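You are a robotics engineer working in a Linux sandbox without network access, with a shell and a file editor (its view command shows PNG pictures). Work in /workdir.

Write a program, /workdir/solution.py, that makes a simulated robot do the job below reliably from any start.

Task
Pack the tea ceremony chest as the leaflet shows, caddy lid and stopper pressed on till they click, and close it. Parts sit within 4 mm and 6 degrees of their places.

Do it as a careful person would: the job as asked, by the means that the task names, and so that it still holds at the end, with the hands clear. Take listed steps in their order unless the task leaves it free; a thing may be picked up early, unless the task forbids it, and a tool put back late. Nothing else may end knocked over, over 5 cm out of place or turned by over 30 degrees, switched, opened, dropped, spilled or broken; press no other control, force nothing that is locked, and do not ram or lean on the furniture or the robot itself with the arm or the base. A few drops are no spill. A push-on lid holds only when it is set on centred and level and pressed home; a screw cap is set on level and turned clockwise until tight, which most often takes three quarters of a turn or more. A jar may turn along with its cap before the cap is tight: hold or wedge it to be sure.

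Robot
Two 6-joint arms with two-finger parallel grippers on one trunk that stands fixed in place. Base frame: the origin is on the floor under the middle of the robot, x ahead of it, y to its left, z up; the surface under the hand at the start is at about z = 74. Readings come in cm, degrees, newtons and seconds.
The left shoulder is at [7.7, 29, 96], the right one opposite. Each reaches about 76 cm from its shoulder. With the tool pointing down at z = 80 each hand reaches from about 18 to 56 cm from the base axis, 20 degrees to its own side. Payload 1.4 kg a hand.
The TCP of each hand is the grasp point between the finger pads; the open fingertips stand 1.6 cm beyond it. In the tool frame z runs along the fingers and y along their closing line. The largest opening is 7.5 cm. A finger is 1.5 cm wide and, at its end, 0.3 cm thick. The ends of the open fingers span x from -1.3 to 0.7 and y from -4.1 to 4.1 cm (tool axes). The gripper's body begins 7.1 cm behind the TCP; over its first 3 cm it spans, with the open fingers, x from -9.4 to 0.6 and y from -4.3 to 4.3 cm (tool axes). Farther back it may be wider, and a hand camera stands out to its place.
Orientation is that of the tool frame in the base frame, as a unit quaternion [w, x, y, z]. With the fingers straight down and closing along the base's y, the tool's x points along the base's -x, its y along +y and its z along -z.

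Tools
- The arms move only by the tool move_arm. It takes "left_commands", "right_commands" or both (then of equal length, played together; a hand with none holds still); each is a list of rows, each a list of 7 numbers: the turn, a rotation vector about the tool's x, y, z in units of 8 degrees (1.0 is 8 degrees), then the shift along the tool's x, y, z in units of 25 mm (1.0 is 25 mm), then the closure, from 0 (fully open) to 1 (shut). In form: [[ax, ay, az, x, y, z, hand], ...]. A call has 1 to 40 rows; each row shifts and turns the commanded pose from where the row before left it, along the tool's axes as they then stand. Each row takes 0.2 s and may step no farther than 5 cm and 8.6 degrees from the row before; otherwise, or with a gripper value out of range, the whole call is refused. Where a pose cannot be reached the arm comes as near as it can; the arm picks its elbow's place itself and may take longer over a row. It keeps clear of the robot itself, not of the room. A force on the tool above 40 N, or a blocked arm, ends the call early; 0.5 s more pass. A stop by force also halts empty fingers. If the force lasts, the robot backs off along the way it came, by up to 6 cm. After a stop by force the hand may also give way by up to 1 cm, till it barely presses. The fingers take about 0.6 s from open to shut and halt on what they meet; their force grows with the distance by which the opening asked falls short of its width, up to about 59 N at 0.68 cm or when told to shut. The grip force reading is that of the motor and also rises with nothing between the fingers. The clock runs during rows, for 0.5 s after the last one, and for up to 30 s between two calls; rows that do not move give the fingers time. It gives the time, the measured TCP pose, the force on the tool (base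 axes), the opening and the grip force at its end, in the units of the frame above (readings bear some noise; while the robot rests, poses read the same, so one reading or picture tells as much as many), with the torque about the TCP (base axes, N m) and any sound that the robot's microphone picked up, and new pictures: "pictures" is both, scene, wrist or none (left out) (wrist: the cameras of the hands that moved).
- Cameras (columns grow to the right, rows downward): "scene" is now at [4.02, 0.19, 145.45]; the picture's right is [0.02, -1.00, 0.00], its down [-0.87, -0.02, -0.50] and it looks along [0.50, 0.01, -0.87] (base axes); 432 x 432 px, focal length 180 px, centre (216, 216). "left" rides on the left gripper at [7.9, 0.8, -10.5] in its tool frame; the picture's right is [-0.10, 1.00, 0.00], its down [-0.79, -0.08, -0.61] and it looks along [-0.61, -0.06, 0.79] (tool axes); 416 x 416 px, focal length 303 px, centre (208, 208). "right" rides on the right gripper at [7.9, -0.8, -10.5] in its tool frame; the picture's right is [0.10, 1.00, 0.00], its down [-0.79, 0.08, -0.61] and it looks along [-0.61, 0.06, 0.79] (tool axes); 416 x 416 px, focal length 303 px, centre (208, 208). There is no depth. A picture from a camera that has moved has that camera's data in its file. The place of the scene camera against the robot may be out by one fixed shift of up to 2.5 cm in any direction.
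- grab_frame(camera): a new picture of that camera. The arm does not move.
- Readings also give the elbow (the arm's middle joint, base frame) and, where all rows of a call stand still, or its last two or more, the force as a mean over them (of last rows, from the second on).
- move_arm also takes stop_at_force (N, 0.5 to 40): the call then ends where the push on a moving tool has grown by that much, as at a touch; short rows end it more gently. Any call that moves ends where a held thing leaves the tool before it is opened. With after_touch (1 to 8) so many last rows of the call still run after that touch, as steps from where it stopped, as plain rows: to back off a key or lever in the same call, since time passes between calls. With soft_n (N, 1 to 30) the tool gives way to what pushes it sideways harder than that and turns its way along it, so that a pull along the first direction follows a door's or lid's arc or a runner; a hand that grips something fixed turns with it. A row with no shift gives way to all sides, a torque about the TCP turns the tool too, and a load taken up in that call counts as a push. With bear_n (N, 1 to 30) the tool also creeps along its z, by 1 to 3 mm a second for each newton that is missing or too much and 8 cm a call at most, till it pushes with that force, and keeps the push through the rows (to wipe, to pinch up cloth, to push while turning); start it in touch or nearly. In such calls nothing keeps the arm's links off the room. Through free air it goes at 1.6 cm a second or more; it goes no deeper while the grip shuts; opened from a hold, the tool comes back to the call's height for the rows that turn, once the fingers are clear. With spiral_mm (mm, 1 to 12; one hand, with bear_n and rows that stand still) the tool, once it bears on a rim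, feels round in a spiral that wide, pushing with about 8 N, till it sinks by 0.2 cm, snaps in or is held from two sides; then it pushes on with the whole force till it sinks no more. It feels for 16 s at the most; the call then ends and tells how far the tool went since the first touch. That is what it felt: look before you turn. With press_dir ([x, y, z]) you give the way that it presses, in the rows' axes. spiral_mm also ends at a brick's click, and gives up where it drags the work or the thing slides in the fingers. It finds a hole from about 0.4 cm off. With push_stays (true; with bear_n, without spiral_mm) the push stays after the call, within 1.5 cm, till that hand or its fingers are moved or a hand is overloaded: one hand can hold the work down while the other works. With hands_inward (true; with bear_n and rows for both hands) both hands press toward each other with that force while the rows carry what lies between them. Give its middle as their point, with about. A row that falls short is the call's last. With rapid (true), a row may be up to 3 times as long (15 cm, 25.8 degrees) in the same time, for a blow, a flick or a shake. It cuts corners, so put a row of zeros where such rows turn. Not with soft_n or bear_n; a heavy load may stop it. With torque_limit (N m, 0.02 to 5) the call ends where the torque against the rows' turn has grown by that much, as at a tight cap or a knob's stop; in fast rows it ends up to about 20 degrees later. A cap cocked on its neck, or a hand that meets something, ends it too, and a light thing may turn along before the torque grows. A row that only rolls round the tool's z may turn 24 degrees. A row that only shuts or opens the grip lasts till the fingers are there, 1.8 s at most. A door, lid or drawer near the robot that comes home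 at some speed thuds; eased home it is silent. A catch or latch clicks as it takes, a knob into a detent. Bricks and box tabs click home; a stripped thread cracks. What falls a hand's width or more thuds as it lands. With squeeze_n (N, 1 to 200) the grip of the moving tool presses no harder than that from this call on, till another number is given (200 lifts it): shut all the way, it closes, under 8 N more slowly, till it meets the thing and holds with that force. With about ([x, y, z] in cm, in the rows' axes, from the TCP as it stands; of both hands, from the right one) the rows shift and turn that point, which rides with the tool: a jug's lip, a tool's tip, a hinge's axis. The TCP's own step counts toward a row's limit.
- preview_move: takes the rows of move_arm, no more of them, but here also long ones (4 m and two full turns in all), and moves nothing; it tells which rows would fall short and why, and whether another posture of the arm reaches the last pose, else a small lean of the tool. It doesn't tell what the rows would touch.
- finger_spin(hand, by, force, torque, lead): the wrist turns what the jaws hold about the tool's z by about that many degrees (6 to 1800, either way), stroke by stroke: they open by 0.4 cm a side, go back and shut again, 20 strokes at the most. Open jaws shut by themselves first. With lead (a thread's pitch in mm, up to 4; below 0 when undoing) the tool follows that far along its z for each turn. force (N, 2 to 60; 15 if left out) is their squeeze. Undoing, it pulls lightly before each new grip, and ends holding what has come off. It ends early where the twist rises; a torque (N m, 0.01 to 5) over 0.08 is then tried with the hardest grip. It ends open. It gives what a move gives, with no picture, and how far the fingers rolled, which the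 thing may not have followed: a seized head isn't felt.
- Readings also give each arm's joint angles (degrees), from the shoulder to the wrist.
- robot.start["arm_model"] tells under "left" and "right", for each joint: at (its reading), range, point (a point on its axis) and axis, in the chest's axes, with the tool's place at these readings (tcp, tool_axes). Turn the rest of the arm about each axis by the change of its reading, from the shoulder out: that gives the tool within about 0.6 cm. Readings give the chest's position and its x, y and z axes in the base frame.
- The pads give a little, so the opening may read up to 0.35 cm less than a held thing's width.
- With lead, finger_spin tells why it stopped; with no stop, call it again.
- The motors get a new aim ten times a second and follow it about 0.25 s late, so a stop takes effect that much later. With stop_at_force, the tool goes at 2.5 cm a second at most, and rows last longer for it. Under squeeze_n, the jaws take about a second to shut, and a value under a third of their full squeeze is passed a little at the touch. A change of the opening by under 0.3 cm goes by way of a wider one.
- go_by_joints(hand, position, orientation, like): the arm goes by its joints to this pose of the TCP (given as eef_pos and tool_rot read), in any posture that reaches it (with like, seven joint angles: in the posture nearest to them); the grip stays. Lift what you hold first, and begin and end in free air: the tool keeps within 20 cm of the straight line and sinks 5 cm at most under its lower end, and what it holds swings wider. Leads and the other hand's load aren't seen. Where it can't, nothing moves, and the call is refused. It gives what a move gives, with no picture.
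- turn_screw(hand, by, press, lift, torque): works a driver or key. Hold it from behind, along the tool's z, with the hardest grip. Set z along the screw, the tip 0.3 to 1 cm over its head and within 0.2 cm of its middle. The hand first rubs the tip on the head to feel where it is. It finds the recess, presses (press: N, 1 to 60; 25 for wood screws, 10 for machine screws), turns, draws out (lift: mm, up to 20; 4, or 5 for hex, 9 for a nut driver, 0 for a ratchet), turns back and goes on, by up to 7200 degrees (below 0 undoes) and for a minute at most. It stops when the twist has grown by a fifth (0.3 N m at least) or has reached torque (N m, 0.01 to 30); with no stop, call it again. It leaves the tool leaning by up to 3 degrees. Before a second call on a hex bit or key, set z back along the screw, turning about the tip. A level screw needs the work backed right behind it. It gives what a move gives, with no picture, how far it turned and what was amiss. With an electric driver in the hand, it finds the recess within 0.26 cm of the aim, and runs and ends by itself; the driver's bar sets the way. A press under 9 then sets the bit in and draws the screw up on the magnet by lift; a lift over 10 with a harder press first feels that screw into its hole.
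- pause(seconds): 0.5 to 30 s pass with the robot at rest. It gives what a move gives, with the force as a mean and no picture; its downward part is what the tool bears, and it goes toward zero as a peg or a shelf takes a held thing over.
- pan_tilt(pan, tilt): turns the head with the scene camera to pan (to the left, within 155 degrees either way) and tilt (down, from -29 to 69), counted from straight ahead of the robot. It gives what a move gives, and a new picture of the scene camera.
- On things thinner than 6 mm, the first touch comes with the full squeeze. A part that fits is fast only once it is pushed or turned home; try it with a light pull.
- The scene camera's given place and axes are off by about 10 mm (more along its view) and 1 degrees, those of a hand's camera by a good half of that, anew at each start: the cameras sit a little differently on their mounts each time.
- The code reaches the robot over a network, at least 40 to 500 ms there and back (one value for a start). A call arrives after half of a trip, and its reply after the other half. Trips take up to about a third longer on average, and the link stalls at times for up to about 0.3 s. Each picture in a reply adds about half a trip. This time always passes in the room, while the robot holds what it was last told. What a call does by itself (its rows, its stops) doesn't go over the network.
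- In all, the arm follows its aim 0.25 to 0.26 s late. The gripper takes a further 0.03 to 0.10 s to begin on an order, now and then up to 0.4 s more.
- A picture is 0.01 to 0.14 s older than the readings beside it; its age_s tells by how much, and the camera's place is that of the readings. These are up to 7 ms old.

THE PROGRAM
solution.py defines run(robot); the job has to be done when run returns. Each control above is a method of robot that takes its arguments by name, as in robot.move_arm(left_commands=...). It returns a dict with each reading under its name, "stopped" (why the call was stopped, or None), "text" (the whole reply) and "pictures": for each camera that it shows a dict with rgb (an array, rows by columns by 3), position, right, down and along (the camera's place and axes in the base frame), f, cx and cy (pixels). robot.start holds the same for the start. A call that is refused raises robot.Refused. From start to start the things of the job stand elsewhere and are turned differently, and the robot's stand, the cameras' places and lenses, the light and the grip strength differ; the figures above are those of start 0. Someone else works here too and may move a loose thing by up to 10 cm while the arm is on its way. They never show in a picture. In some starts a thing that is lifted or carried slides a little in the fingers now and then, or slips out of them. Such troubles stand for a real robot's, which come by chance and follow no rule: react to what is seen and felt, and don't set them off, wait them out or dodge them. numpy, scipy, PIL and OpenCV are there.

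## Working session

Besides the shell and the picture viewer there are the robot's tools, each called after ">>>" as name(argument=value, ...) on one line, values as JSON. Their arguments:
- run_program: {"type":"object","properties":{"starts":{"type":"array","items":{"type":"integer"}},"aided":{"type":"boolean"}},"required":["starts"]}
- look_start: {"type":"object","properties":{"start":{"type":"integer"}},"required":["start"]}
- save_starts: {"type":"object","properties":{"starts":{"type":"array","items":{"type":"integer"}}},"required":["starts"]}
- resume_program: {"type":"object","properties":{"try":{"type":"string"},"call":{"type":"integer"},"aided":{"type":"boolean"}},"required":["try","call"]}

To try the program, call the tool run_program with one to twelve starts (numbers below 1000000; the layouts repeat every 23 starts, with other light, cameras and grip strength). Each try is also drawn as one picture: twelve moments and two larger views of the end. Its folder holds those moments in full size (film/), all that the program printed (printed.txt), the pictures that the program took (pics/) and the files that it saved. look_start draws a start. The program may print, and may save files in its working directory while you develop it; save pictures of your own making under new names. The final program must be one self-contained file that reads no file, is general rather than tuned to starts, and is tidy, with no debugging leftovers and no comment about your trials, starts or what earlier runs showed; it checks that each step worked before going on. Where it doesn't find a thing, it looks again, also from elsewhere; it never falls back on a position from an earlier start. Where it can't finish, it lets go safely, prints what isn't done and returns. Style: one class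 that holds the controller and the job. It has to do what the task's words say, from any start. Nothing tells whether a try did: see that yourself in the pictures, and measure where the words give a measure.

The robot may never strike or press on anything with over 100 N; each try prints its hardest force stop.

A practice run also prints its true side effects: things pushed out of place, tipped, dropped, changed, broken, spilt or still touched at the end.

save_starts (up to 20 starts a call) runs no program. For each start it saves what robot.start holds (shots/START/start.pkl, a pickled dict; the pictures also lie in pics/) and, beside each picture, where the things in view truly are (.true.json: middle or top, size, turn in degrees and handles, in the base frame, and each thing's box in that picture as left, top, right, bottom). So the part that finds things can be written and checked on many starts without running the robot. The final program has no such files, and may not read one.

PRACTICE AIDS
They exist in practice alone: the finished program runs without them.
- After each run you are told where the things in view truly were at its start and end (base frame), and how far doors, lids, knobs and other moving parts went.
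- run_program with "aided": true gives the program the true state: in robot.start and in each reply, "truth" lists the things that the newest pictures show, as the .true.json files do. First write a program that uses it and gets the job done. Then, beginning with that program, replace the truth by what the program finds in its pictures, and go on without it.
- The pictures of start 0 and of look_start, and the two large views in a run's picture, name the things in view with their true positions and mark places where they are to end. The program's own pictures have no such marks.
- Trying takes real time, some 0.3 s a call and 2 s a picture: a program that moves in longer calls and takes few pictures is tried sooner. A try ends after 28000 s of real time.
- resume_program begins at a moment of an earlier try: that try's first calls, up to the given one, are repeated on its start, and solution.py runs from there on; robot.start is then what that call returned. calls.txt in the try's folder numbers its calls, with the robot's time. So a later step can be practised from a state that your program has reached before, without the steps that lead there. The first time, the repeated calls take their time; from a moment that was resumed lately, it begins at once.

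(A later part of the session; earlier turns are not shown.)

```bash
cd /workdir && cat src/a_geom.py src/b_parts.py
```

```text
"""Pack the tea ceremony chest as its leaflet shows.

Lengths are in cm and angles in radians; a pose is a 4 x 4 matrix.  A part's own frame has its
origin in the middle of its underside, z up, and y along its long side.
"""
from functools import lru_cache
from types import SimpleNamespace as Record

import cv2
import numpy as np

DEG = np.pi / 180
UP = np.array([0.0, 0.0, 1.0])
TABLE = 74.0


# ---------------------------------------------------------------------------------- poses

def pose(at=(0, 0, 0), turn=(0, 0, 0)):
    """The pose with this origin and this rotation vector."""
    T = np.eye(4)
    T[:3, :3] = cv2.Rodrigues(np.array(turn, float))[0]
    T[:3, 3] = at
    return T


def yawed(angle, at=(0, 0, 0)):
    return pose(at, (0, 0, angle))


def nudge(twist):
    """The pose that belongs to six numbers: a shift and a rotation vector."""
    return pose(twist[:3], twist[3:])


def twist_of(T):
    return np.r_[T[:3, 3], cv2.Rodrigues(T[:3, :3].copy())[0].ravel()]


def inverse(T):
    return np.linalg.inv(T)


def shifted(T, by):
    return pose(by) @ T


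def placed(T, at):
    return shifted(T, at - T[:3, 3])


def apply(T, points):
    """Points carried by a pose, or by each pose of a stack."""
    return points @ np.swapaxes(T[..., :3, :3], -1, -2) + (T[..., None, :3, 3] if T.ndim > 2 else T[:3, 3])


def adjoint(T):
    """The matrix that takes a small twist from the frame T to the frame that T is given in."""
    R = T[:3, :3]
    return np.block([[R, np.cross(T[:3, 3], R.T).T], [np.zeros((3, 3)), R]])


def norm(v):
    return np.linalg.norm(v, axis=-1)


def unit(v):
    return v / np.maximum(norm(v), 1e-9)[..., None]


def wrap(angle):
    return (angle + np.pi) % (2 * np.pi) - np.pi


@lru_cache(None)
def directions(count):
    """Unit vectors spread evenly over the sphere."""
    z, angle = np.linspace(1, -1, count), np.arange(count) * 2.399963
    return np.c_[np.sqrt(1 - z * z) * np.cos(angle), np.sqrt(1 - z * z) * np.sin(angle), z]


def yaw_of(T):
    return np.arctan2(-T[..., 0, 1], T[..., 1, 1])


def tilt_of(T):
    return np.arccos(np.clip(T[..., 2, 2], -1, 1))


def swung(T, old, new):
    """T turned about its own origin by the least turn that takes the direction old to new."""
    axis = np.cross(old, new)
    return placed(pose(turn=unit(axis) * np.arctan2(norm(axis), np.dot(old, new))) @ T, T[:3, 3])


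# ----------------------------------------------------------------------------------- arms

SIDE = {"left": 1, "right": -1}
OTHER = {"left": "right", "right": "left"}
JOINT_LOW = np.array([-148, -88, 14, -88, 2, -118]) * DEG
JOINT_HIGH = np.array([173, 118, 175, 88, 178, 118]) * DEG
WRIST = np.array([-4.4, 0.0, -16.63])
LINK_MASS = np.array([0.0, 1.4, 1.0, 0.45, 0.4, 0.75])

# Cuts through a finger in tool axes: z, back x, front x, inner y and outer y (from the pad).
FINGER = np.array([
    [1.58, 0.05, 0.54, 0.00, 0.12],
    [1.35, -0.42, 0.71, 0.00, 0.24],
    [0.20, -1.54, 0.71, 0.00, 0.45],
    [-1.0, -2.52, 0.72, 0.04, 0.65],
    [-1.7, -3.19, 0.73, 0.09, 0.84],
    [-2.3, -3.70, 0.73, 0.12, 1.11],
    [-3.5, -4.71, 0.74, 0.18, 1.60],
    [-4.8, -6.02, 0.75, 0.26, 2.13],
    [-5.7, -7.30, 0.75, 0.30, 2.50],
    [-7.1, -9.40, 0.75, 0.35, 2.60]])

RAIL = np.array([[x, y, z] for x in (-9.4, 0.75) for y in (-4.6, 4.6) for z in (-7.0, -10.0)])

# Balls (x, y, z, radius) that cover the rest of a hand: its rail, its motor and its camera.
HAND_BALLS = np.array(
    [[x, y, -8.4, 1.6] for x in (-8.0, -5.6, -3.2, -0.8) for y in (-3, -1, 1, 3)]
    + [[-4.4, 0, z, 3.4] for z in (-11.5, -14.0, -16.6)]
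    + [[x, 0, -10.5, 1.0] for x in (1.5, 3.0, 4.5, 6.0)] + [[7.9, 0, -10.5, 1.7]])


def shoulder(hand):
    return np.array([6.0, 30.0 * SIDE[hand], 96.0])


def aim(at, heading, pitch, roll=0.0):
    """A tool pose: fingers down, leaned by pitch towards the heading, the camera trailing."""
    return yawed(heading, at) @ pose(turn=(roll, 0, 0)) @ pose(turn=(0, np.pi - pitch, 0))


def forward(hand, q):
    """Tool pose, points on the joint axes, and each joint's twist in the base frame."""
    s = SIDE[hand]
    points = shoulder(hand) + [[0, 0, 0], [2, 0, 0], [2, 0, 26.4], [-4, 0, 50.9], [-4, 0, 58.3], [-4, 0, 58.3]]
    axes = np.array([[0, 0, -s], [0, 1, 0], [0, 1, 0], [0, 1, 0], [-s, 0, 0], [0, 1, 0]], float)
    tool = pose(points[5], (s * np.pi / 2, 0, 0)) @ pose(-WRIST)
    T = np.eye(4)
    for j in range(6):
        step = pose(points[j], axes[j] * q[j])
        step[:3, 3] -= step[:3, :3] @ points[j]
        points[j], axes[j] = apply(T, points[j]), T[:3, :3] @ axes[j]
        T = T @ step
    return T @ tool, points, np.hstack([np.cross(points, axes), axes]).T


def joints_for(hand, T):
    """Joint angles for a tool pose or a stack of them; NaN where the arm is too short."""
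    s = SIDE[hand]
    R = T[..., :3, :3]
    wrist = T[..., :3, 3] + R @ WRIST - shoulder(hand)
    bearing = np.arctan2(wrist[..., 1], wrist[..., 0])
    cos, sin = np.cos(bearing)[..., None], np.sin(bearing)[..., None]
    out, across = cos * R[..., 0, :] + sin * R[..., 1, :], cos * R[..., 1, :] - sin * R[..., 0, :]
    slope = np.arctan2(out[..., 2], R[..., 2, 2])
    level = np.cos(slope)[..., None] * out - np.sin(slope)[..., None] * R[..., 2, :]
    u, v = norm(wrist[..., :2]) - 2 - 7.4 * np.sin(slope), wrist[..., 2] - 7.4 * np.cos(slope)
    upper, fore = 26.4, np.hypot(6, 24.5)
    with np.errstate(invalid="ignore"):
        bend = np.arccos((u * u + v * v - upper ** 2 - fore ** 2) / (2 * upper * fore))
    lift = np.arctan2(u, v) - np.arctan2(fore * np.sin(bend), upper + fore * np.cos(bend))
    elbow = bend + np.arctan2(6, 24.5)
    return np.stack([-s * bearing, lift, elbow, wrap(slope - lift - elbow),
                     np.arccos(np.clip(-s * across[..., 2], -1, 1)),
                     np.arctan2(s * level[..., 1], level[..., 0])], -1)


def joint_room(q):
    """How far the joints are from their nearest limit."""
    return np.nan_to_num(np.minimum(q - JOINT_LOW, JOINT_HIGH - q).min(-1), nan=-1.0)


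def strains(hand, q, play):
    """What sets each link off its motor's reading: a constant, gear play, and its load's size and side."""
    tool, points, twists = forward(hand, q)
    middles = np.vstack([points[0], (points[1:5] + points[2:]) / 2, apply(tool, np.array([-3.5, 0, -10]))])
    rise = twists[2] + np.outer(middles[:, 1], twists[3]) - np.outer(middles[:, 0], twists[4])
    load = 0.0981 * LINK_MASS @ np.tril(rise)
    side = np.tanh(load / 0.1)
    return np.array([np.ones(6), play * (1 - abs(side)), load, side])


def finger_cuts(opening, side):
    """The corners of one finger, cut by cut."""
    z, back, front, inner, outer = FINGER.T
    corners = [(back, inner), (back, outer), (front, outer), (front, inner)][::side]
    return np.stack([np.c_[x, side * (opening / 2 + y), z] for x, y in corners], 1)


def hand_balls(opening):
    """Balls that cover a whole hand; those along the fingers have no radius."""
    z = np.array([1.55, 1.0, 0.4, -0.3, -1.0, -1.7, -2.4, -3.1, -3.8, -4.5, -5.2, -6.1, -7.1])
    back, front, inner, outer = (np.interp(-z, -FINGER[:, 0], column) for column in FINGER.T[1:])
    return np.vstack([np.c_[back + t * (front - back), side * (opening / 2 + y), z, 0 * z]
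                      for side in (1, -1) for t in (0, 0.5, 1) for y in (inner, outer)] + [HAND_BALLS])


def arm_balls(hand, q, balls):
    """Balls in the base frame that cover an arm's links, and some more that ride on its tool."""
    tool, points, _ = forward(hand, q)
    links = np.vstack([np.linspace(points[j], points[j + 1], n) for j, n in ((1, 9), (2, 9), (3, 3))])
    return np.vstack([np.c_[links, np.full(len(links), 4.5)], np.c_[apply(tool, balls[:, :3]), balls[:, 3]]])


# --------------------------------------------------------------------------------- shapes

CELL = 0.025
RIM = 3.0


def loft_edges(rings):
    """Short pieces of the edges of a body that is given as rings of corners.

    A row holds: the middle, the piece as a vector, the normals of both faces, a rank in 0..1
    for thinning out, and how much colour counts.
    """
    turned = np.roll(rings, -1, 1)
    normals = unit(np.cross(turned[1:] - rings[:-1], rings[1:] - turned[:-1]))
    around = np.concatenate([rings[1:-1], turned[1:-1], normals[:-1], normals[1:]], -1)
    along = np.concatenate([rings[:-1], rings[1:], np.roll(normals, 1, 1), normals], -1)
    lines = np.vstack([around.reshape(-1, 12), along.reshape(-1, 12)])
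    lines = lines[norm(lines[:, 6:9] - lines[:, 9:]) > 0.01]
    count = np.ceil(norm(lines[:, 3:6] - lines[:, :3]) / 0.15).astype(int)
    index = np.arange(count.sum()) - np.repeat(np.cumsum(count) - count, count)
    lines, count = np.repeat(lines, count, 0), np.repeat(count, count)
    piece = (lines[:, 3:6] - lines[:, :3]) / count[:, None]
    return np.c_[lines[:, :3] + (index[:, None] + 0.5) * piece, piece, lines[:, 6:],
                 np.arange(len(lines)) * 0.618034 % 1, 0 * count]


def solid(profile, at=(0, 0), stretch=None, gap=-99.0, looks=None):
    """A profile of (radius, height) points swept round a circle.

    With stretch it goes round a rectangle whose half length is the radius plus stretch; gap
    leaves out the middle of that length.  Looks is another profile to take the visible edges from.
    """
    profile, at = np.array(profile, float), np.r_[at, 0.0]
    sides = 48 if stretch is None else 4
    angle = (np.arange(sides) + 0.5) * 2 * np.pi / sides
    r, z = (np.array(looks or profile) / (1 if stretch is None else np.sqrt(0.5), 1)).T[..., None]
    edges = loft_edges(at + np.stack([r * np.cos(angle), r * np.sin(angle)
                                      + (stretch or 0) * np.sign(np.sin(angle)), z.clip(0.07) + 0 * angle], -1))
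    radius, top = profile.max(0)
    inside = np.zeros((int((top + 2 * RIM) / CELL), int((radius + RIM) / CELL)), np.uint8)
    cv2.fillPoly(inside, [np.round((profile + [0, RIM]) / CELL).astype(np.int32)], 1)
    field = CELL * (cv2.distanceTransform(1 - inside, cv2.DIST_L2, 5)
                    - np.maximum(cv2.distanceTransform(inside, cv2.DIST_L2, 5) - 1, 0))
    half = np.array([radius, radius + (stretch or 0), 0])
    return Record(at=at, stretch=stretch, gap=gap, field=field, edges=edges[abs(edges[:, 1]) > gap],
                  low=at - half + UP * profile[:, 1].min(), high=at + half + UP * top)


def solid_distance(body, points):
    """Signed distance from a solid, good up to RIM."""
    x, y = abs(points[..., 0] - body.at[0]), abs(points[..., 1] - body.at[1])
    r = np.hypot(x, y) if body.stretch is None else np.maximum(x, y - body.stretch)
    row = np.clip((points[..., 2] + RIM) / CELL + 0.5, 0, body.field.shape[0] - 1).astype(int)
    column = np.minimum(r / CELL + 0.5, body.field.shape[1] - 1).astype(int)
    return np.maximum(body.field[row, column], body.gap - y)


def distance(name, T, points):
    """Signed distance of points from a part that has the pose T."""
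    shape, local = PARTS[name], apply(inverse(T), points)
    result = norm((abs(local - shape.middle) - shape.high + shape.middle).clip(0))
    near = result < RIM
    result[near] = np.min([solid_distance(body, local[near]) for body in shape.solids], 0)
    return result


def clearance(points, parts):
    """How far points are from the table and from all of some parts."""
    return np.min([points[..., 2] - TABLE] + [distance(name, T, points) for name, T in parts.items()], 0)


def ground(board, points):
    """The height of the table or the board under some points."""
    return TABLE + (abs(apply(inverse(board), points)[..., :2]) < PARTS["board"].high[:2]).all(-1)


def hides(name, T, points, eye):
    """Which of the points a part hides from the eye."""
    start, result = apply(inverse(T), points), np.zeros(len(points), bool)
    ray = apply(inverse(T), eye) - start + 1e-9
    steps = 0.5 - 0.5 * np.cos(np.linspace(0.1, np.pi - 0.1, 30))
    for body in PARTS[name].solids:
        a, b = (body.low - start) / ray, (body.high - start) / ray
        enter, leave = np.minimum(a, b).max(1).clip(0), np.maximum(a, b).min(1).clip(max=1)
        k = np.flatnonzero((leave > enter + 1e-4) & ~result)
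        if len(k):
            t = enter[k, None] + (leave - enter)[k, None] * steps
            result[k] = solid_distance(body, start[k, None] + t[..., None] * ray[k, None]).min(1) < -0.03
    return result


def ring(inner, outer, low, high, **where):
    return solid([(inner, low), (outer, low), (outer, high - 0.01), (outer - 0.01, high), (inner + 0.01, high),
                  (inner, high - 0.01), (inner, low), (outer, low)], **where)


def block(half, low, high, **where):
    return solid([(0, low), (half, low), (half, high), (0, high)], **where)


def patch(colours, middle, size, normal):
    """A piece of a part's surface that has telling colours."""
    return Record(colours=colours.split(), points=middle + directions(12) * size, normal=np.array(normal))


def ends(under, over, height):
    return [patch(under, (0, 0, 0), (0.9, 0.9, 0), -UP), patch(over, (0, 0, height), (0.9, 0.9, 0), UP)]


def part(colours, *solids, strict=0.6, patches=()):
    """Solids joined into a part; strict tells how much the edges of the first one need its colours."""
    solids[0].edges[:, 13] = strict
    low, high = np.min([s.low for s in solids], 0), np.max([s.high for s in solids], 0)
    points = solids[0].edges[:, :3]
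    return Record(colours=colours.split(), patches=patches, solids=solids, edges=np.vstack([s.edges for s in solids]),
                  points=points[solids[0].edges[:, 12] < 240 / len(points)], round=solids[0].stretch is None,
                  low=low, high=high, middle=(low + high) / 2, radius=norm(high - low) / 2)


PARTS = {
    "board": part("green", block(17, 0, 1, stretch=20, looks=[(0, 0.99), (17, 1), (0, 1.01)]),
                  ring(1.0, 1.38, 1, 1.78, at=(-11.6, -17.05)), ring(0.62, 1.0, 1, 1.48, at=(-4.5, -32.6)), strict=0.95),
    "chest": part("wood", solid([(0, 0), (7.5, 0), (7.5, 8.6), (7.0, 8.6), (7.0, 0.62), (0, 0.62)], stretch=3.6),
                  ring(2.34, 2.74, 0.7, 1.22, at=(0, 5.2)), ring(2.09, 2.49, 0.7, 1.22, at=(3.3, -6.6)),
                  ring(1.99, 2.39, 0.7, 1.22, at=(-3.3, -7.0)), ring(1.39, 1.79, 0.7, 1.22, at=(-4.0, -1.8))),
    "tier": part("wood", solid([(0, 0), (6.85, 0), (6.85, 0.55), (7.5, 0.55), (7.5, 3.2), (6.9, 3.2), (6.9, 0.62),
                                (0, 0.62)], stretch=3.6), block(0.3, 0.7, 2.48, stretch=5.7),
                 *(ring(1.05, 1.35, 0.7, 1.12, at=(x, 0), stretch=7.6, gap=6) for x in (-3.6, 3.6))),
    "lid": part("wood", solid([(0, 0), (6.85, 0), (6.85, 0.95), (7.5, 0.95), (7.5, 1.2), (0, 1.2)], stretch=3.6),
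                block(0.74, 1.2, 2.52, stretch=3.7)),
    "bowl": part("celadon", solid([(0, 0), (2.25, 0), (2.25, 0.7), (3.55, 1.35), (4.44, 2.6), (4.72, 4.0), (4.8, 5.55),
                                   (4.38, 5.55), (4.3, 4.0), (4.0, 2.8), (3.3, 1.8), (2.2, 1.2), (0, 1.2)])),
    "pad": part("purple", block(2.1, 0, 0.88)),
    "jar": part("blue", solid([(0, 0), (1.88, 0), (1.87, 2.7), (1.5, 3.5), (1.0, 4.0), (1.0, 5.0), (0.67, 5.0),
                               (0.67, 0.3), (0, 0.3)])),
    "caddy": part("red tea", solid([(0, 0), (1.55, 0), (1.95, 0.7), (2.24, 2.0), (2.3, 2.69), (1.95, 2.7),
                                    (1.66, 3.05), (1.66, 3.1), (0, 3.1)]), patches=ends("red", "tea", 3.1)),
    "cap": part("red", solid([(0, 0.6), (2.0, 0.6), (2.0, 0), (2.3, 0), (2.27, 1.0), (2.07, 1.64), (0.9, 1.92),
                              (0, 2.0)]), patches=ends("red", "red", 2.0)),
    "fan": part("orange", block(0.9, 0, 1.6, stretch=7.6), patches=[
        patch("wood straw" if x and y > 0 else "orange", (0.9 * x, y, 0.8 + 0.8 * z), (0, 1.6, 0), (x, 0, z))
        for y in (-5.5, 5.5) for x, z in ((1, 0), (-1, 0), (0, 1), (0, -1))]),
    "holder": part("pink", solid([(0, 0), (1.28, 0), (1.3, 4.0), (0.99, 4.0), (0.99, 0.5), (0.8, 0.3), (0, 0.3)])),
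    "case": part("brown", solid([(0, 0), (0.66, 0), (0.86, 0.22), (0.86, 1.44), (0.66, 1.66), (0, 1.66)], stretch=7.57),
                 block(0.66, 1.5, 1.69, stretch=0.87, looks=[(0, 1.68), (0.66, 1.69), (0, 1.7)])),
    "tube": part("black grey", solid([(0, 0), (1.95, 0), (1.96, 5.0), (1.69, 5.0), (1.69, 0.5), (1.5, 0.3), (0, 0.3)]),
                 patches=ends("grey", "black", 5.0)),
    "whisk": part("straw", solid([(0, 0), (1.0, 0), (1.35, 0.35), (1.5, 0.95), (1.35, 1.9), (0.9, 3.5), (0.89, 6.8),
                                  (0, 6.8)]), strict=0.35),
    "stopper": part("straw", solid([(0, 0), (0.55, 0), (0.55, 0.68), (0.88, 0.68), (0.89, 2.2), (0, 2.2)])),
    "linen": part("white", block(0.86, 0, 6.0), strict=0.3),
}

# The wooden boxes, each with the height of its upper rim.
RIMS = {"chest": 8.6, "tier": 3.2, "lid": 1.2}

# Parts that are the same either way up.
REVERSIBLE = ("pad", "linen")

# Marks on top that tell which way round a part lies: their y, and their shade in millimetre cells
# as seen from the robot.  They are the fan's rivet and the writing on the case.
MARKS = {
    "fan": (7.5, ["########", "###++###", "##.  .##", "#+    +#", "#+    +#", "##.  .##", "###++###", "########"]),
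    "case": (0.0, ["   .++..++.  .+ .+    ", "  .+######+..+#++#++. ", "    +####.  +####++++ ",
                   "    .####+   +###. .+ ", "  .+######+..###++.++ ", "  .+######+.+##+..+++ ",
                   "   .++###+. +#+   .++ ", "   .++++++. .++   .++ ", "   ..++. ..  .+  .++. "]),
}
```

```bash
cd /workdir && cat src/d_paths.py src/d_plans.py src/e_class.py src/f_belief.py
```

```text
# ---------------------------------------------------------------------------------- paths

WIDE = 7.5
SQUEEZE = 30.0
ARM_GAP = 1.5

# A joint rests anywhere within BAND of its command.
BAND = np.array([0.22, 0.75, 0.45, 0.4, 0.35, 0.35]) * DEG

# N m for each radian that a joint is held off its command.
STIFFNESS = np.array([80.0, 80, 80, 10, 10, 10])

# Hand poses for looking over the table: bearing (inward), radius, height, heading, pitch.
LOOKOUTS = [(30, 38, 97, 0, 5), (45, 26, 96, 0, 0), (0, 23, 96, 0, 0), (-42, 25, 96, 0, 0),
            (-28, 45, 96, 0, 12), (-4, 46, 96, 0, 13), (20, 47, 96, 0, 15), (36, 49, 96, 0, 19),
            (12, 44, 95, 75, 12), (-25, 44, 95, 85, 10), (-25, 30, 95, 90, 10), (20, 36, 95, -85, 15)]


def from_polar(hand, bearing, radius, height, heading, pitch, roll=0.0):
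    """A tool pose given round the shoulder; the heading counts from the bearing."""
    x, y, _ = shoulder(hand)
    return aim((x + radius * np.cos(bearing), y + radius * np.sin(bearing), height), bearing + heading, pitch, roll)


def to_polar(hand, T):
    x, y, _ = T[:3, 3] - shoulder(hand)
    bearing = np.arctan2(y, x)
    return np.array([bearing, np.hypot(x, y), T[2, 3], wrap(yaw_of(T) - bearing),
                     np.arctan2(-T[2, 0], -T[2, 2]), np.arcsin(T[2, 1])])


def lookout(hand, index):
    bearing, radius, height, heading, pitch = LOOKOUTS[index % len(LOOKOUTS)]
    inward = -SIDE[hand] * DEG
    return from_polar(hand, bearing * inward, radius, height, heading * inward, pitch * DEG)


def parked(hand, outward=15):
    return from_polar(hand, SIDE[hand] * outward * DEG, 27, 96, 0, 10 * DEG)


def read_state(reply, before):
    """Motor angles, the side of its play that each joint is on, and the openings."""
    state = Record(q={}, play={}, strains={}, opening={hand: reply[hand + "_grip_width"] for hand in SIDE})
    for hand in SIDE:
        q = np.delete(reply[hand + "_joint angles"], 2) * DEG
        tool, _, twists = forward(hand, q)
        lever = (adjoint(pose(-tool[:3, 3])) @ twists)[:3]
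        finer = np.linalg.solve(lever @ lever.T + 60 * np.eye(3), reply[hand + "_eef_pos"] - tool[:3, 3])
        state.q[hand] = q + lever.T @ finer
        state.play[hand] = np.zeros(6) if before is None else np.clip(
            before.play[hand] + (state.q[hand] - before.q[hand]) / (0.2 * DEG), -1, 1)
        state.strains[hand] = strains(hand, state.q[hand], state.play[hand])
    return state


def paced(hand, path, speed=1.0):
    """A joint path cut into rows: gentle at both ends, and up to speed times a full row between."""
    path = np.asarray(path)
    tools = [forward(hand, q)[0] for q in path]
    steps = np.array([twist_of(inverse(a) @ b) for a, b in zip(tools, tools[1:])])
    turns = np.maximum(norm(steps[:, 3:]), 0.8 * abs(np.diff(path, axis=0)).max(1))
    gone = np.r_[0, np.cumsum(np.maximum(norm(steps[:, :3]) / 4.5, turns / (7.8 * DEG)) + 1e-6)]
    fine = np.linspace(0, gone[-1], 200)
    rate = np.minimum(speed, np.sqrt(0.003 + np.minimum(0.6 * fine, 0.3 * (gone[-1] - fine))))
    clock = np.cumsum(gone[-1] / len(fine) / rate)
    marks = np.interp(np.linspace(0, clock[-1], int(clock[-1]) + 2)[1:], clock, fine)
    return list(np.array([np.interp(marks, gone, joint) for joint in path.T]).T)


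def rows_between(hand, path, opening):
    """Rows for move_arm that lead the commanded pose along a joint path."""
    tools, rows = [forward(hand, q)[0] for q in path], []
    for here, goal in zip(tools, tools[1:]):
        whole = twist_of(inverse(here) @ goal)
        for left in range(int(max(norm(whole[:3]) / 4.95, norm(whole[3:]) / (8.5 * DEG))) + 1, 0, -1):
            step = twist_of(inverse(here) @ goal) / left
            rows.append(np.r_[step[3:] / (8 * DEG), step[:3] / 2.5, np.clip(1 - opening / WIDE, 0, 1)].tolist())
            here = here @ nudge(step)
    return rows


def cheapest_step(effect, error, doubt):
    """The joint steps that mend most of an error, given that each joint that moves lands a little off.

    The columns of effect tell what each joint does; doubt holds its scatter going down and going up.
    """
    best, least = np.zeros(6), error @ error
    for choice in range(1, 64):
        moving = (choice >> np.arange(6)) % 2
        columns = effect * moving
        step = np.linalg.solve(columns.T @ columns + 100 * np.eye(6), columns.T @ error)
        cost = ((columns @ step - error) ** 2).sum() + ((columns * np.where(step < 0, *doubt)) ** 2).sum()
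        if cost < least:
            best, least = step, cost
    return best


# ---------------------------------------------------------------------------------- grips

# The middle of the rounded end of a finger, in tool axes.
PAD = np.array([0.05, 0.0, 0.85])

# Where the pads may take each part: distance from its middle, height, width there, and a price.
SPOTS = {
    "chest": [(7.25, 7.0, 0.5, 0)],
    "tier": [(0, 1.7, 0.6, 0)],
    "lid": [(0, 2.2, 1.5, 0)],
    "fan": [(0, 1.05, 1.8, 0)],
    "case": [(0, 1.05, 1.8, 0)],
    "bowl": [(4.55, 4.7, 0.45, 0)],
    "pad": [(0, 0.97, 4.2, 0)],
    "caddy": [(0, 2.3, 4.6, 0)],
    "cap": [(0, 1.0, 4.6, 0)],
    "stopper": [(0, 1.7, 1.78, 0)],
    "jar": [(0, 4.75, 2.0, 0.2), (0, 2.0, 3.76, 0), (0, 1.1, 3.76, 0.3)],
    "tube": [(0, 4.4, 3.96, 0.4), (0, 3.7, 3.96, 0), (0, 2.5, 3.96, 0), (0, 1.1, 3.96, 0.4)],
    "holder": [(0, 3.3, 2.6, 0.2), (0, 2.4, 2.6, 0), (0, 1.1, 2.6, 0.4)],
    "whisk": [(0, 5.75, 1.8, 0), (0, 4.4, 1.8, 0), (0, 1.1, 3.0, 1.0)],
    "linen": [(0, 4.8, 1.72, 0), (0, 3.0, 1.72, 0)],
}

# How much wider than a part the fingers must be able to open.
SLACK = 0.7


@lru_cache(None)
def symmetries(name):
    """The turns that leave a part as it was."""
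    count = 36 if PARTS[name].round else 2 if name in ("tier", "lid") else 1
    turns = [yawed(2 * np.pi * k / count) for k in range(count)]
    return np.array(turns + [turned_over(name, T, (np.pi, 0, 0)) for T in turns if name in REVERSIBLE])


@lru_cache(None)
def grips(name):
    """All ways to hold a part: tool poses in the part's frame, with their widths and prices."""
    shape, ways = PARTS[name], []
    for out, height, width, price in SPOTS[name]:
        balls, spot = hand_balls(width + SLACK), (0, out, height) if shape.round else (-out, 0, height)
        for roll in (0, 90, -90) if name in MARKS else (0,):
            for heading in (0, 180) if name == "bowl" else (0,) if shape.round else (-90, 90):
                for pitch in range(-60, 150 if shape.round else 50, 5):
                    tool = (turned_over(name, np.eye(4), (0, roll * DEG, 0))
                            @ aim(spot, heading * DEG, pitch * DEG) @ pose(-PAD))
                    if (distance(name, np.eye(4), apply(tool, balls[:, :3])) > balls[:, 3] + 0.05).all():
                        ways.append((tool, width, price + min(abs(pitch - 12) / 60, 1)))
    tools, widths, prices = map(np.array, zip(*ways))
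    return Record(tools=tools, widths=widths, prices=prices)


def gaps(tools, balls, parts):
    """How far balls that ride on the tool are from the table, from some parts and from the robot's stand."""
    points = apply(tools, balls[:, :3])
    return np.minimum(clearance(points, parts), np.maximum(points[..., 0] - 21, points[..., 2] - 85)) - balls[:, 3]


def rise_for(name, T, parts):
    """How far a part must go straight up from a pose to be clear of all that is close round it."""
    points = apply(T, PARTS[name].points)
    tops = [apply(where, PARTS[other].points)[:, 2].max() for other, where in parts.items()
            if distance(other, where, points).min() < 2.5]
    return max([4.5] + [top + 1.5 - points[:, 2].min() for top in tops])


def free_map(parts, reserved):
    """For each cell of the map, its distance from all parts, from some kept areas and from the board's edge."""
    free = np.ones(MAP_SHAPE, np.uint8)
    areas = [apply(T, body.edges[:, :3]) for name, T in parts.items() for body in PARTS[name].solids[name == "board":]]
    for area in areas + reserved:
        cv2.fillConvexPoly(free, cv2.convexHull(map_pixels(area).round().astype(np.int32)), 0)
    return MAP_CELL * cv2.distanceTransform(free, cv2.DIST_L2, 5)


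def map_pixels(points):
    return ((points[..., :2] - MAP_CORNER) / MAP_CELL)[..., ::-1]


def free_spots(name, turn, parts, reserved, count):
    """Points, well apart, on bare level ground where a part that is turned like this has room."""
    board, shape = parts["board"], PARTS[name]
    spots = apply(board, np.mgrid[-15:14:2, -55:56:1, 0:1].reshape(3, -1).T)
    outline = np.vstack([size * (shape.points[::2] - shape.middle) for size in (0.3, 0.65, 1)]) @ turn[:3, :3].T
    points = spots[:, None] + outline
    off_board = (abs(apply(inverse(board), points)[..., :2]) - PARTS["board"].high[:2]).max(-1)
    room = np.minimum(sample(free_map(parts, reserved), map_pixels(points)).min(1),
                      1 + np.maximum(off_board.min(1), -off_board.max(1)))
    spots[:, 2] = ground(board, spots)
    worth, chosen = np.minimum(room, 5) - 0.03 * norm(abs(spots[:, :2]) - (38, 28)), []
    for spot in spots[[k for k in np.argsort(-worth) if room[k] > 1.5]]:
        if len(chosen) < count and all(norm(spot - other) > 8 for other in chosen):
            chosen.append(spot)
    return chosen


def stages(name, T, parts, reserved):
    """Ways to set a part down for a new grip, the plain ones first: where it is let go and where it comes to rest."""
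    shape, yaws = PARTS[name], [yawed(yaw_of(parts["board"]) + 45 * DEG * k) for k in range(8)]
    turns = [(turn, turn) for turn in yaws[:1 if shape.round else 4 if name in RIMS else 8]]
    if tilt_of(T) > 60 * DEG:
        turns += [(turn @ T, turn @ T) for turn in yaws] if shape.round else [
            (turn @ pose(turn=(0, (rest + lean) * DEG, 0)), turn @ pose(turn=(0, rest * DEG, 0)))
            for turn in yaws[::2] for rest, lean in ((0, 32), (0, -32), (90, 32))]

    def standing(turn, spot):
        middle = about_middle(name, spot, turn)
        return shifted(middle, UP * (spot[2] - apply(middle, shape.points)[:, 2].min() + 0.05))

    return [(standing(let_go, spot), standing(rest, spot)) for let_go, rest in turns
            for spot in free_spots(name, rest, parts, reserved, 12 if shape.round and rest[2, 2] > 0.9 else 4)]


def misfit(name, T, goal):
    """How far a part's middle is from where another pose has it, and by what angle it is off."""
    middle = PARTS[name].middle
    if PARTS[name].round:
        angle = tilt_of(inverse(goal) @ T)
        angle = min(angle, np.pi - angle) if name in REVERSIBLE else angle
    else:
        angle = min(norm(twist_of(inverse(goal @ turn) @ T)[3:]) for turn in symmetries(name))
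    return norm(apply(T, middle) - apply(goal, middle)), angle


def raised(hand, q, height):
    """Joint angles like q, but lifted at the shoulder till the tool is about that high."""
    for _ in range(25):
        if forward(hand, q)[0][2, 3] < height:
            q = np.clip(q + np.array([0, -2, 0, 2, 0, 0]) * DEG, JOINT_LOW + 2 * DEG, JOINT_HIGH - 2 * DEG)
    return q


def rounded(corners):
    """A path through some corners, which it cuts a little."""
    path = np.vstack([np.linspace(a, b, 12) for a, b in zip(corners, corners[1:])])
    for _ in range(8):
        path[1:-1] = (path[:-2] + path[1:-1] + path[2:]) / 3
    return path


# The leaflet's steps: what each part goes into, where, and how far it slides in at the end.
PLACES = {
    "tube": ("chest", (3.3, -6.6, 0.62), 0.6),
    "bowl": ("chest", (0, 5.2, 0.62), 0.6),
    "holder": ("chest", (-4.0, -1.8, 0.62), 0.6),
    "jar": ("chest", (-3.3, -7.0, 0.62), 0.6),
    "stopper": ("jar", (0, 0, 4.32), 0.68),
    "pad": ("bowl", (0, 0, 1.2), 0),
    "whisk": ("tube", (0, 0, 0.3), 4.7),
    "caddy": ("bowl", (0, 0, 2.08), 0),
    "linen": ("holder", (0, 0, 0.3), 3.7),
    "cap": ("caddy", (0, 0, 2.7), 0.5),
    "tier": ("chest", (0, 0, 8.05), 0.55),
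    "fan": ("tier", (-3.6, 0, 0.62), 0.5),
    "case": ("tier", (3.6, 0, 0.62), 0.5),
    "lid": ("tier", (0, 0, 2.5), 0.7),
}
CLICKING = ("stopper", "cap")

# Where both hands reach best into the chest.
WORK_SPOT = np.array([39.0, -2.0])

# The fingers cannot open at the very bottom of the bowl, so they let the pad go a little above it.
LET_GO = {"pad": 0.35}


# How little is known at first about each kind of strain, joint by joint, and how much is left over.
STRAIN_DOUBT = np.array([[0.6, 0.7, 0.7, 2.0, 1.7, 2.4], [0.1, 0, 0, 0.15, 0.12, 0.12],
                         [0, 0.05, 0.08, 0.5, 0.5, 0.5], [0, 0, 0, 0.15, 0.15, 0.15]]) * DEG
STRAIN_USUAL = np.outer([0, -0.13, -0.02, -0.13, 0], np.ones(6)) * DEG
DRIFT = 0.12 * DEG


class Packer:
    """Drives both arms, keeps track of the parts and does the job."""

    def __init__(self, robot):
        self.robot = robot
        self.state = read_state(robot.start, None)
        self.covariance = np.zeros((0, 0))
        self.arms = {hand: Record(command=self.state.q[hand], leads=np.outer([-1, 1], BAND), opening=WIDE,
                                  doubt=np.full((2, 6), 0.2 * DEG), lost=True, errors=STRAIN_USUAL.copy(),
                                  slot=self.new_slot(np.r_[STRAIN_DOUBT.ravel(), np.full(6, DRIFT)]))
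                     for hand in SIDE}
        self.nodes, self.gains, self.reserved, self.done, self.home = {}, {}, [], [], None
        for hand in SIDE:
            self.put(hand + " base", pose(shoulder(hand), (0, -0.7 * DEG, 0)) @ pose(-shoulder(hand)))
            self.loosen(hand + " base", (1.2, 0.5, 0.4), (0.3 * DEG, 0.5 * DEG, 0), pose(shoulder(hand)))
            mount = inverse(forward(hand, self.state.q[hand])[0]) @ camera_pose(robot.start["pictures"][hand])
            self.put(hand + " camera", self.at(hand) @ mount, hand)
            self.loosen(hand + " camera", (0.35, 0.35, 0.7), 0.35 * DEG)

    # ---------------------------------------------------------------------------- belief
    # One Kalman filter holds the errors of both arms and the poses of all cameras and parts.
    # Each pose is kept relative to what carries it: a hand, another part, or the room (None).

    def new_slot(self, sigmas):
        first = len(self.covariance)
        self.covariance = np.pad(self.covariance, (0, len(sigmas)))
        self.covariance[first:, first:] = np.diag(sigmas ** 2)
        return slice(first, first + len(sigmas))

    def note(self, reply):
        self.advance(read_state(reply, self.state))
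        return reply

    def advance(self, state):
        """Pass on to other readings; the farther an arm went, the less of its drift is known."""
        before, self.state = self.state, state
        for hand, arm in self.arms.items():
            keep = np.exp(-abs(self.state.q[hand] - before.q[hand]).max() / (30 * DEG))
            drift = np.arange(arm.slot.stop - 6, arm.slot.stop)
            arm.errors[-1] *= keep
            self.covariance[drift] *= keep
            self.covariance[:, drift] *= keep
            self.covariance[drift, drift] += (1 - keep ** 2) * DRIFT ** 2

    def locate(self, name):
        """A pose in the base frame, and its twist for each of the filter's unknowns."""
        slope = np.zeros((6, len(self.covariance)))
        if name is None:
            return np.eye(4), slope
        if name in SIDE:
            causes = np.vstack([self.state.strains[name], np.ones(6)])
            T, _, twists = forward(name, self.state.q[name] + (causes * self.arms[name].errors).sum(0))
            base, slope = self.locate(name + " base")
            slope[:, self.arms[name].slot] = adjoint(base) @ np.hstack([twists * cause for cause in causes])
            return base @ T, slope
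        node = self.nodes[name]
        T, slope = self.locate(node.parent)
        slope[:, node.slot] = adjoint(T @ node.local)
        return T @ node.local, slope

    def at(self, name):
        return self.locate(name)[0]

    def motor_joints(self, hand, T):
        """The motor angles that truly bring the tool to a pose."""
        q, errors = joints_for(hand, inverse(self.at(hand + " base")) @ T), self.arms[hand].errors
        return q - (strains(hand, q, self.state.play[hand]) * errors[:-1]).sum(0) - errors[-1]

    def body(self, hand, q=None, fingers=False):
        """Balls that cover an arm at its present motor angles, or at others."""
        balls = arm_balls(hand, (self.state.q[hand] if q is None else q) + self.arms[hand].errors[0],
                          hand_balls(self.state.opening[hand]) if fingers else HAND_BALLS)
        return np.c_[apply(self.at(hand + " base"), balls[:, :3]), balls[:, 3]]

    def relation(self, name, reference):
        """How each unknown moves a thing, in its own axes, against another."""
        T, slope = self.locate(name)
        return adjoint(inverse(T)) @ (slope - self.locate(reference)[1])

    def put(self, name, T, parent=None):
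        """Take a thing to be exactly at a pose, carried by parent."""
        slot = self.nodes[name].slot if name in self.nodes else self.new_slot(np.zeros(6))
        self.nodes[name] = Record(parent=parent, local=inverse(self.at(parent)) @ T, slot=slot)
        self.covariance[slot] = self.covariance[:, slot] = 0

    def attach(self, name, parent):
        """Hand a thing over to another carrier, keeping all that is known of its pose."""
        node, change = self.nodes[name], np.eye(len(self.covariance))
        change[node.slot] = self.relation(name, parent)
        self.covariance = change @ self.covariance @ change.T
        node.parent, node.local = parent, inverse(self.at(parent)) @ self.at(name)

    def loosen(self, name, shift, turn, frame=None):
        """Allow that a thing has moved by about so much, in the axes of a frame or in its own."""
        slot = self.nodes[name].slot
        self.covariance[slot, slot] += scatter(shift, turn, None if frame is None else inverse(self.at(name)) @ frame)

    def update(self, slope, information, pull, trust=0.9):
        """Take in a fit.  It may be a mismatch, so it never removes all of the doubt."""
        across = self.covariance @ slope.T
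        gain = across @ inverse(np.eye(6) + information @ (slope @ across + FIT_FLOOR))
        step = gain @ pull
        self.covariance -= trust * gain @ information @ across.T
        self.covariance = (self.covariance + self.covariance.T) / 2
        for arm in self.arms.values():
            arm.errors += step[arm.slot].reshape(-1, 6)
        for node in self.nodes.values():
            node.local = node.local @ nudge(step[node.slot])

    def parts(self, *without):
        return {name: self.at(name) for name in PARTS if name in self.nodes and name not in without}

    def contents(self, carrier):
        return [name for name in PARTS if name in self.nodes and self.nodes[name].parent == carrier]

    def held(self, hand):
        return next(iter(self.contents(hand)), None)
```

```bash
cd /workdir && cat src/f_seeing.py src/g_motion.py
```

```text
    # ---------------------------------------------------------------------------- seeing

    def views_of(self, reply):
        return [self.aligned(make_view(hand, reply["pictures"][hand], self.state))
                for hand in SIDE if hand in (reply.get("pictures") or {})]

    def aligned(self, view):
        """A view with its pose, colours and mask of the robot as they are now believed to have been."""
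        self.advance(view.state)
        view.pose, view.gains = self.at(view.camera), self.gains.get(view.hand, view.gains)
        mask_robot(view, {hand: (self.at(hand), self.body(hand)) for hand in SIDE})
        return view

    def calibrate(self, view):
        """Find how a hand's camera sits from the outline of the fingers."""
        whole = Record(**{**vars(self.aligned(view)), "clear": view.frame})
        slope, tool = self.relation(view.hand, view.camera), self.at(view.hand)
        guesses = [np.r_[depth * (inverse(tool) @ view.pose)[:3, 2], 0, 0, 0] for depth in (-1.4, -0.7, 0, 0.7, 1.4)]
        fits = [fit(view.hand, finger_edges(view.state.opening[view.hand]), tool @ nudge(guess),
                    slope @ self.covariance @ slope.T + FIT_FLOOR, [whole], {}) for guess in guesses]
        guess, found = max(zip(guesses, fits), key=lambda pair: pair[1].match)
        self.update(slope, found.information, found.pull + found.information @ guess, 0.98)

    def track(self, name, view):
        """Refine a part's pose in a view.  True: it is there; False: it is not; None: out of sight."""
        slope, view.pose = self.relation(name, view.camera), self.at(view.camera)
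        found = fit(name, PARTS[name].edges, self.at(name), slope @ self.covariance @ slope.T + FIT_FLOOR,
                    [view], self.parts())
        if found is None or found.count < 14 or (found.share < 0.25 and found.count < 60):
            return None
        if found.match < (0.2 if name == "board" else 0.42) or found.surprise > 6:
            return False
        self.update(slope, found.information, found.pull)
        view.pose = self.at(view.camera)
        return True

    def review(self, views, names):
        """Go through earlier views again and fit these parts in each."""
        now = self.state
        for view in views:
            self.aligned(view)
            for name in names:
                self.track(name, view)
        self.advance(now)

    def find_board(self, reply):
        view = make_view("scene", reply["pictures"]["scene"], self.state)
        mask_robot(view, {hand: (self.at(hand), self.body(hand)) for hand in SIDE})
        view.gains = white_balance([view])
        guesses = rectangle_guesses("board", [view], [100 * likeness(view.rgb * view.gains, ["green"])], TABLE + 1)
        if guesses and colour_shares("board", shifted(guesses[0], -UP), [view], {})[0] > 0.2:
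            self.put("board", shifted(guesses[0], -UP))
            self.loosen("board", (1.5, 1.5, 0), (0, 0, 2 * DEG))
        return "board" in self.nodes

    def candidates(self, name, views, near=None, within=16):
        """Fits of a part in some views, anywhere on the table or near a point; the best one first."""
        if name in RIMS:
            fits = box_fits(name, views, self.parts(name, *self.contents(name)))
        else:
            wanted = (abs(MAP_POINTS - self.at("board")[:2, 3] - (5, 0)) < (28, 62)).all(-1)
            fits = small_fits(name, views, self.parts(name), wanted & (near is None or norm(MAP_POINTS - near[:2]) < within))
        return sorted((found for found in fits if found.score > 0.2), key=lambda found: -found.score)

    def accept(self, name, fits, least):
        """Take up the best of some fits, if it is good enough."""
        good = [found for found in fits if found.score > least]
        if good:
            self.rest(name, max(good, key=lambda found: found.score).pose)
        return bool(good)

    def rest(self, name, T):
        """Take a part to lie loose at about this pose, and quite upright if it is nearly so on level ground."""
        shape, board = PARTS[name], self.at("board")
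        if name in REVERSIBLE and T[2, 2] < 0:
            T = turned_over(name, T, (np.pi, 0, 0))
        if name == "chest" and T[0, 0] < 0:
            T = T @ yawed(np.pi)
        floor = ground(board, apply(T, 0.7 * shape.points[shape.points[:, 2] < 0.1]))
        if tilt_of(T) < (7 if shape.round else 2) * DEG and np.ptp(floor) == 0 and abs(T[2, 3] - floor[0]) < 0.35:
            self.put(name, yawed(yaw_of(T), (*apply(T, shape.middle)[:2], floor[0])), "board")
            self.loosen(name, (0.25, 0.25, 0.04), (0.3 * DEG, 0.3 * DEG, DEG))
        else:
            self.put(name, T, "board")
            self.shake(name, 0.25)

    def shake(self, name, by):
        """Allow that a part has moved and turned by about so much; in a hand it stays between the pads."""
        shape, carrier = PARTS[name], self.nodes[name].parent
        if carrier in SIDE:
            self.loosen(name, by * np.array([1, 0.1, 1]), by * np.array([0.1, 0.4, 0.1]), self.at(carrier) @ pose(PAD))
        else:
            size = shape.high - shape.middle
            self.loosen(name, by, 0.6 * by / np.sqrt(size @ size - size ** 2), self.at(name) @ pose(shape.middle))

    def look(self, *hands):
        """Fresh views from some hands; the board shows where their cameras truly are."""
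        views = [view for hand in hands for view in self.views_of(self.robot.grab_frame(camera=hand))]
        for view in views:
            self.track("board", view)
        return views

    def confirm(self, name, views):
        """Follow a part in fresh views, also if it has moved a little.  False: not there; None: out of sight."""
        shape, T, known, slot = PARTS[name], self.at(name), self.parts(name), self.nodes[name].slot
        kept, best = self.covariance[slot, slot].copy(), None
        for by in (0, 0.4, 1.2):
            self.shake(name, by)
            slopes = [self.relation(name, view.camera) for view in views]
            fits = [fit(name, shape.edges, T, slope @ self.covariance @ slope.T + FIT_FLOOR, [view], known)
                    for slope, view in zip(slopes, views)]
            self.covariance[slot, slot] = kept
            counts = np.array([found.count if found else 0 for found in fits])
            hits = counts * [found.match if found else 0 for found in fits]
            match = hits.sum() / (counts.sum() + 6) - 0.1 * np.sqrt(by)
            if best is None or match > best[0]:
                best = match, by, np.argsort(-hits)
            if match > 0.62:
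                break
        match, by, order = best
        if match < 0.36:
            return None if counts.sum() < 25 else False
        self.shake(name, by)
        return any([self.track(name, views[k]) for k in order])

    def tour(self):
        """Lead both hands over the table and collect their views."""
        views = []
        for step in range(len(LOOKOUTS)):
            goals = {hand: joints_for(hand, lookout(hand, step + 3 * (hand == "left"))) for hand in SIDE}
            reply = self.follow({hand: paced(hand, np.linspace(self.state.q[hand], goal, 12))
                                 for hand, goal in goals.items()}, pictures="wrist")
            views += self.views_of(reply)
            for arm in self.arms.values():
                arm.opening = WIDE
        return views

    def survey(self):
        """Look the table over; learn the errors of the cameras and arms, and where the parts lie."""
        views = self.views_of(self.robot.start)
        for hand, arm in self.arms.items():
            self.anchor(hand)
            arm.opening = 3.0
        views += self.tour()
        self.follow({hand: paced(hand, np.linspace(self.state.q[hand], joints_for(hand, parked(hand, 65)), 12))
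                     for hand in SIDE})
        if not any(self.find_board(self.note(self.robot.pan_tilt(pan=pan, tilt=tilt)))
                   for pan, tilt in ((0, 60), (0, 50), (15, 60), (-15, 60))):
            raise RuntimeError("the work board is not in sight")
        self.make_map(views)
        for name in PARTS:
            if name not in self.nodes and not self.examine(name, views):
                self.search(name)

    def make_map(self, views):
        self.gains = {hand: white_balance([view for view in views if view.hand == hand]) for hand in SIDE}
        now = self.state
        for view in views[:4]:
            self.calibrate(view)
        self.advance(now)
        doubt = self.covariance.copy()
        self.review(views, ["board"])
        for name in ("board", *RIMS):
            if name == "board" or self.accept(name, self.candidates(name, views), 0.4):
                self.covariance[:len(doubt)] = self.covariance[:, :len(doubt)] = 0
                self.covariance[:len(doubt), :len(doubt)] = 0.1 * doubt
                self.review(views, list(self.parts())[::-1])
        for name in PARTS:
            if name not in self.nodes:
                self.accept(name, self.candidates(name, views), SURE)

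    def inspect(self, name, point, spread, distances):
        """Views of the surroundings of a point from three sides."""
        views = []
        for _ in range(3):
            for hand in sorted(SIDE, key=lambda hand: norm(point - shoulder(hand))):
                eyes = [view.pose[:3, 3] for view in views]
                if self.watch(hand, point + directions(40) * (spread, spread, 0), name, distances, eyes):
                    views += self.look(hand)
                    break
        self.review(views, list(self.parts(name)))
        return views

    def examine(self, name, views, near=None):
        """Find a part in some views, with a close look at each place that leaves doubt."""
        fits = []
        for found in self.candidates(name, views, near)[:3]:
            point = apply(found.pose, PARTS[name].middle)
            fits += [found] if found.score > SURE else self.candidates(name, self.inspect(name, point, 2, (19, 23, 28)), point, 7)
            if self.accept(name, fits, SURE):
                return True
        return self.accept(name, fits, 0.42)

    def search(self, name):
        """Find a part that is not where it was: near that place first, then all over the table."""
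        if name in self.nodes:
            near = np.r_[self.at(name)[:2, 3], TABLE + 3]
            if self.examine(name, self.inspect(name, near, 9, (30, 36)), near):
                return
        for hand in SIDE:
            self.travel(hand, lookout(hand, 2))
        views = self.tour()
        self.review(views, list(self.parts(name)))
        if not self.examine(name, views):
            raise RuntimeError("the %s is nowhere to be seen" % name)

    # ---------------------------------------------------------------------------- motion

    def anchor(self, hand):
        """Give an arm in free air a known command again, by an absolute move to where it is."""
        q = self.state.q[hand]
        T = forward(hand, q)[0]
        turn = twist_of(T)[3:]
        quaternion = np.r_[np.cos(norm(turn) / 2), unit(turn) * np.sin(norm(turn) / 2)]
        self.note(self.robot.go_by_joints(hand=hand, position=T[:3, 3].tolist(), orientation=quaternion.tolist(),
                                          like=np.insert(q / DEG, 2, 0).tolist()))
        arm = self.arms[hand]
        arm.command, arm.lost = q, False

    def send(self, commands, **options):
        """Play a list of joint commands for each of the given hands."""
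        rows = {hand: rows_between(hand, [self.arms[hand].command, *path], self.arms[hand].opening)
                for hand, path in commands.items()}
        length = max(map(len, rows.values()))
        for own in rows.values():
            own += [[0.0] * 6 + own[-1][6:]] * (length - len(own))
        for first in range(0, length, 40):
            reply = self.note(self.robot.move_arm(**{hand + "_commands": own[first:first + 40]
                                                     for hand, own in rows.items()}, **options))
            short = bool(reply["stopped"]) or any("out of reach" in key for key in reply)
            if short:
                break
        for hand, path in commands.items():
            arm = self.arms[hand]
            arm.command = self.state.q[hand] if short else path[-1]
            arm.lost |= short
        for hand, arm in self.arms.items():
            name = self.held(hand)
            if name and self.state.opening[hand] < max(arm.width - 0.6, 0.3 * arm.width):
                self.attach(name, "board")
                raise RuntimeError("the %s slipped out of the fingers" % name)
        return reply, not short

    def follow(self, paths, free=True, rest=0, **options):
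        """Move through lists of motor angles, commanding each joint ahead by its friction."""
        commands, ways, before = {}, {}, self.state.q
        for hand, path in paths.items():
            (down, up), way = self.arms[hand].leads, np.zeros(6)
            commands[hand] = []
            for q, step in zip(path, np.diff([before[hand], *path], axis=0)):
                way = np.where(abs(step) > 0.02 * DEG, np.sign(step), way * (step * way > 0))
                commands[hand].append(q + (up + down) / 2 + way * (up - down) / 2)
            commands[hand] += commands[hand][-1:] * rest
            ways[hand] = way
        reply, done = self.send(commands, **options)
        for hand in paths if free and done else ():
            self.learn_friction(hand, ways[hand], self.state.q[hand] - before[hand])
        return reply

    def learn_friction(self, hand, way, gone):
        """Note how far behind its command each joint came to rest."""
        arm = self.arms[hand]
        driven = np.array([way < 0, way > 0])
        miss = driven * (arm.command - self.state.q[hand] - arm.leads)
        if abs(gone).max() > 4 * DEG:
            arm.leads += 0.3 * (np.outer([-1, 1], BAND) - arm.leads) + 0.25 * np.clip(miss, -0.4 * DEG, 0.4 * DEG)
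            arm.doubt[:] = 0.2 * DEG
        else:
            arm.leads += miss
            arm.doubt[driven] = 0.07 * DEG

    def settle(self, hand, goal, point=(0, 0, 0), across=0.03, upright=0.1, angle=0.5 * DEG, tries=7):
        """Creep up on a tool pose till a point of the tool is that close to where it belongs."""
        wanted = forward(hand, self.reach(hand, goal))[0]
        scale = 1 / np.array([across, across, upright, angle, angle, angle])
        for _ in range(tries):
            q = self.state.q[hand]
            tool, _, twists = forward(hand, q)
            here = apply(tool, np.array(point))
            error = np.r_[apply(wanted, np.array(point)) - here, twist_of(wanted @ inverse(tool))[3:]] * scale
            step = cheapest_step(scale[:, None] * (adjoint(pose(-here)) @ twists), error, self.arms[hand].doubt)
            if norm(error) < 1.5 or not step.any():
                break
            self.follow({hand: [q + 0.7 * step, q + step]}, rest=1)

    def reach(self, hand, T):
        q = self.motor_joints(hand, T)
        if joint_room(q) < 0.5 * DEG:
            raise RuntimeError("the %s hand cannot reach %s" % (hand, T[:3, 3].round()))
        return q

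    def line(self, hand, *goals, speed=0.35, free=True, **options):
        """Move the tool along straight lines through some poses."""
        path = [self.state.q[hand]]
        for start, goal in zip((self.at(hand), *goals), goals):
            step = twist_of(inverse(start) @ goal)
            path += [self.reach(hand, start @ nudge(step * share)) for share in np.linspace(0, 1, 7)[1:]]
        return self.follow({hand: paced(hand, path, speed)}, free, rest=1, **options)

    def route(self, hand, goal):
        """The lowest arched joint path to a goal that keeps the hand and its load clear of the parts."""
        name, start, base = self.held(hand), self.state.q[hand], self.at(hand + " base")
        balls, parts, best = hand_balls(self.state.opening[hand]), self.parts(name), (-1.0, None)
        if name:
            balls = np.vstack([balls, np.pad(apply(self.nodes[name].local, PARTS[name].points), ((0, 0), (0, 1)))])
        for height in TABLE + np.arange(6, 37, 3):
            path = rounded([start, raised(hand, start, height), raised(hand, goal, height), goal])
            tools = np.array([base @ forward(hand, q + self.arms[hand].errors[0])[0] for q in path])
            away = norm(tools[:, None, :2, 3] - tools[[0, -1], :2, 3])
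            room = np.minimum(gaps(tools, balls, parts), apply(tools, balls[:, :3])[..., 2] - TABLE - 7).min(1)
            spare = (room - np.minimum(2.5, (room[[0, -1]] + 0.25 * away - 0.3).min(1))).min()
            best = max(best, (spare, path), key=lambda pair: pair[0])
            if spare >= 0:
                break
        if best[1] is None:
            raise RuntimeError("the %s hand has no free way" % hand)
        return best[1]

    def arm_gap(self, hand, path, other_q=None):
        """How near an arm comes to the other one along a joint path."""
        other = self.body(OTHER[hand], other_q, fingers=True)
        balls = np.vstack([self.body(hand, q, fingers=True) for q in path])
        return (norm(balls[:, None, :3] - other[:, :3]) - balls[:, 3:] - other[:, 3]).min()

    def travel(self, hand, T):
        """Take a hand over the parts to a pose; the other arm makes way if it has to."""
        if self.arms[hand].lost:
            self.anchor(hand)
        path = self.route(hand, self.reach(hand, T))
        if self.arm_gap(hand, path[::-2]) < ARM_GAP and not self.held(OTHER[hand]):
            self.park(OTHER[hand])
        self.follow({hand: paced(hand, path, 0.6 if self.held(hand) else 0.9)}, rest=1)

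    def park(self, hand):
        """Swing an idle arm out to its own side."""
        if self.arms[hand].lost:
            self.anchor(hand)
        q, goal = self.state.q[hand], joints_for(hand, parked(hand))
        up = raised(hand, q, TABLE + 17)
        out = np.r_[min(q[0], max(goal[0], q[0] - 25 * DEG)), up[1:]]
        self.follow({hand: paced(hand, rounded([q, up, out, goal]))})

    def set_opening(self, hand, opening):
        self.arms[hand].opening = min(opening, WIDE)
        return self.send({hand: [self.arms[hand].command]}, squeeze_n=SQUEEZE)[0]

    def relax(self, hand):
        """Take the strain off an arm that bears on something."""
        self.send({hand: [self.state.q[hand]]})
```

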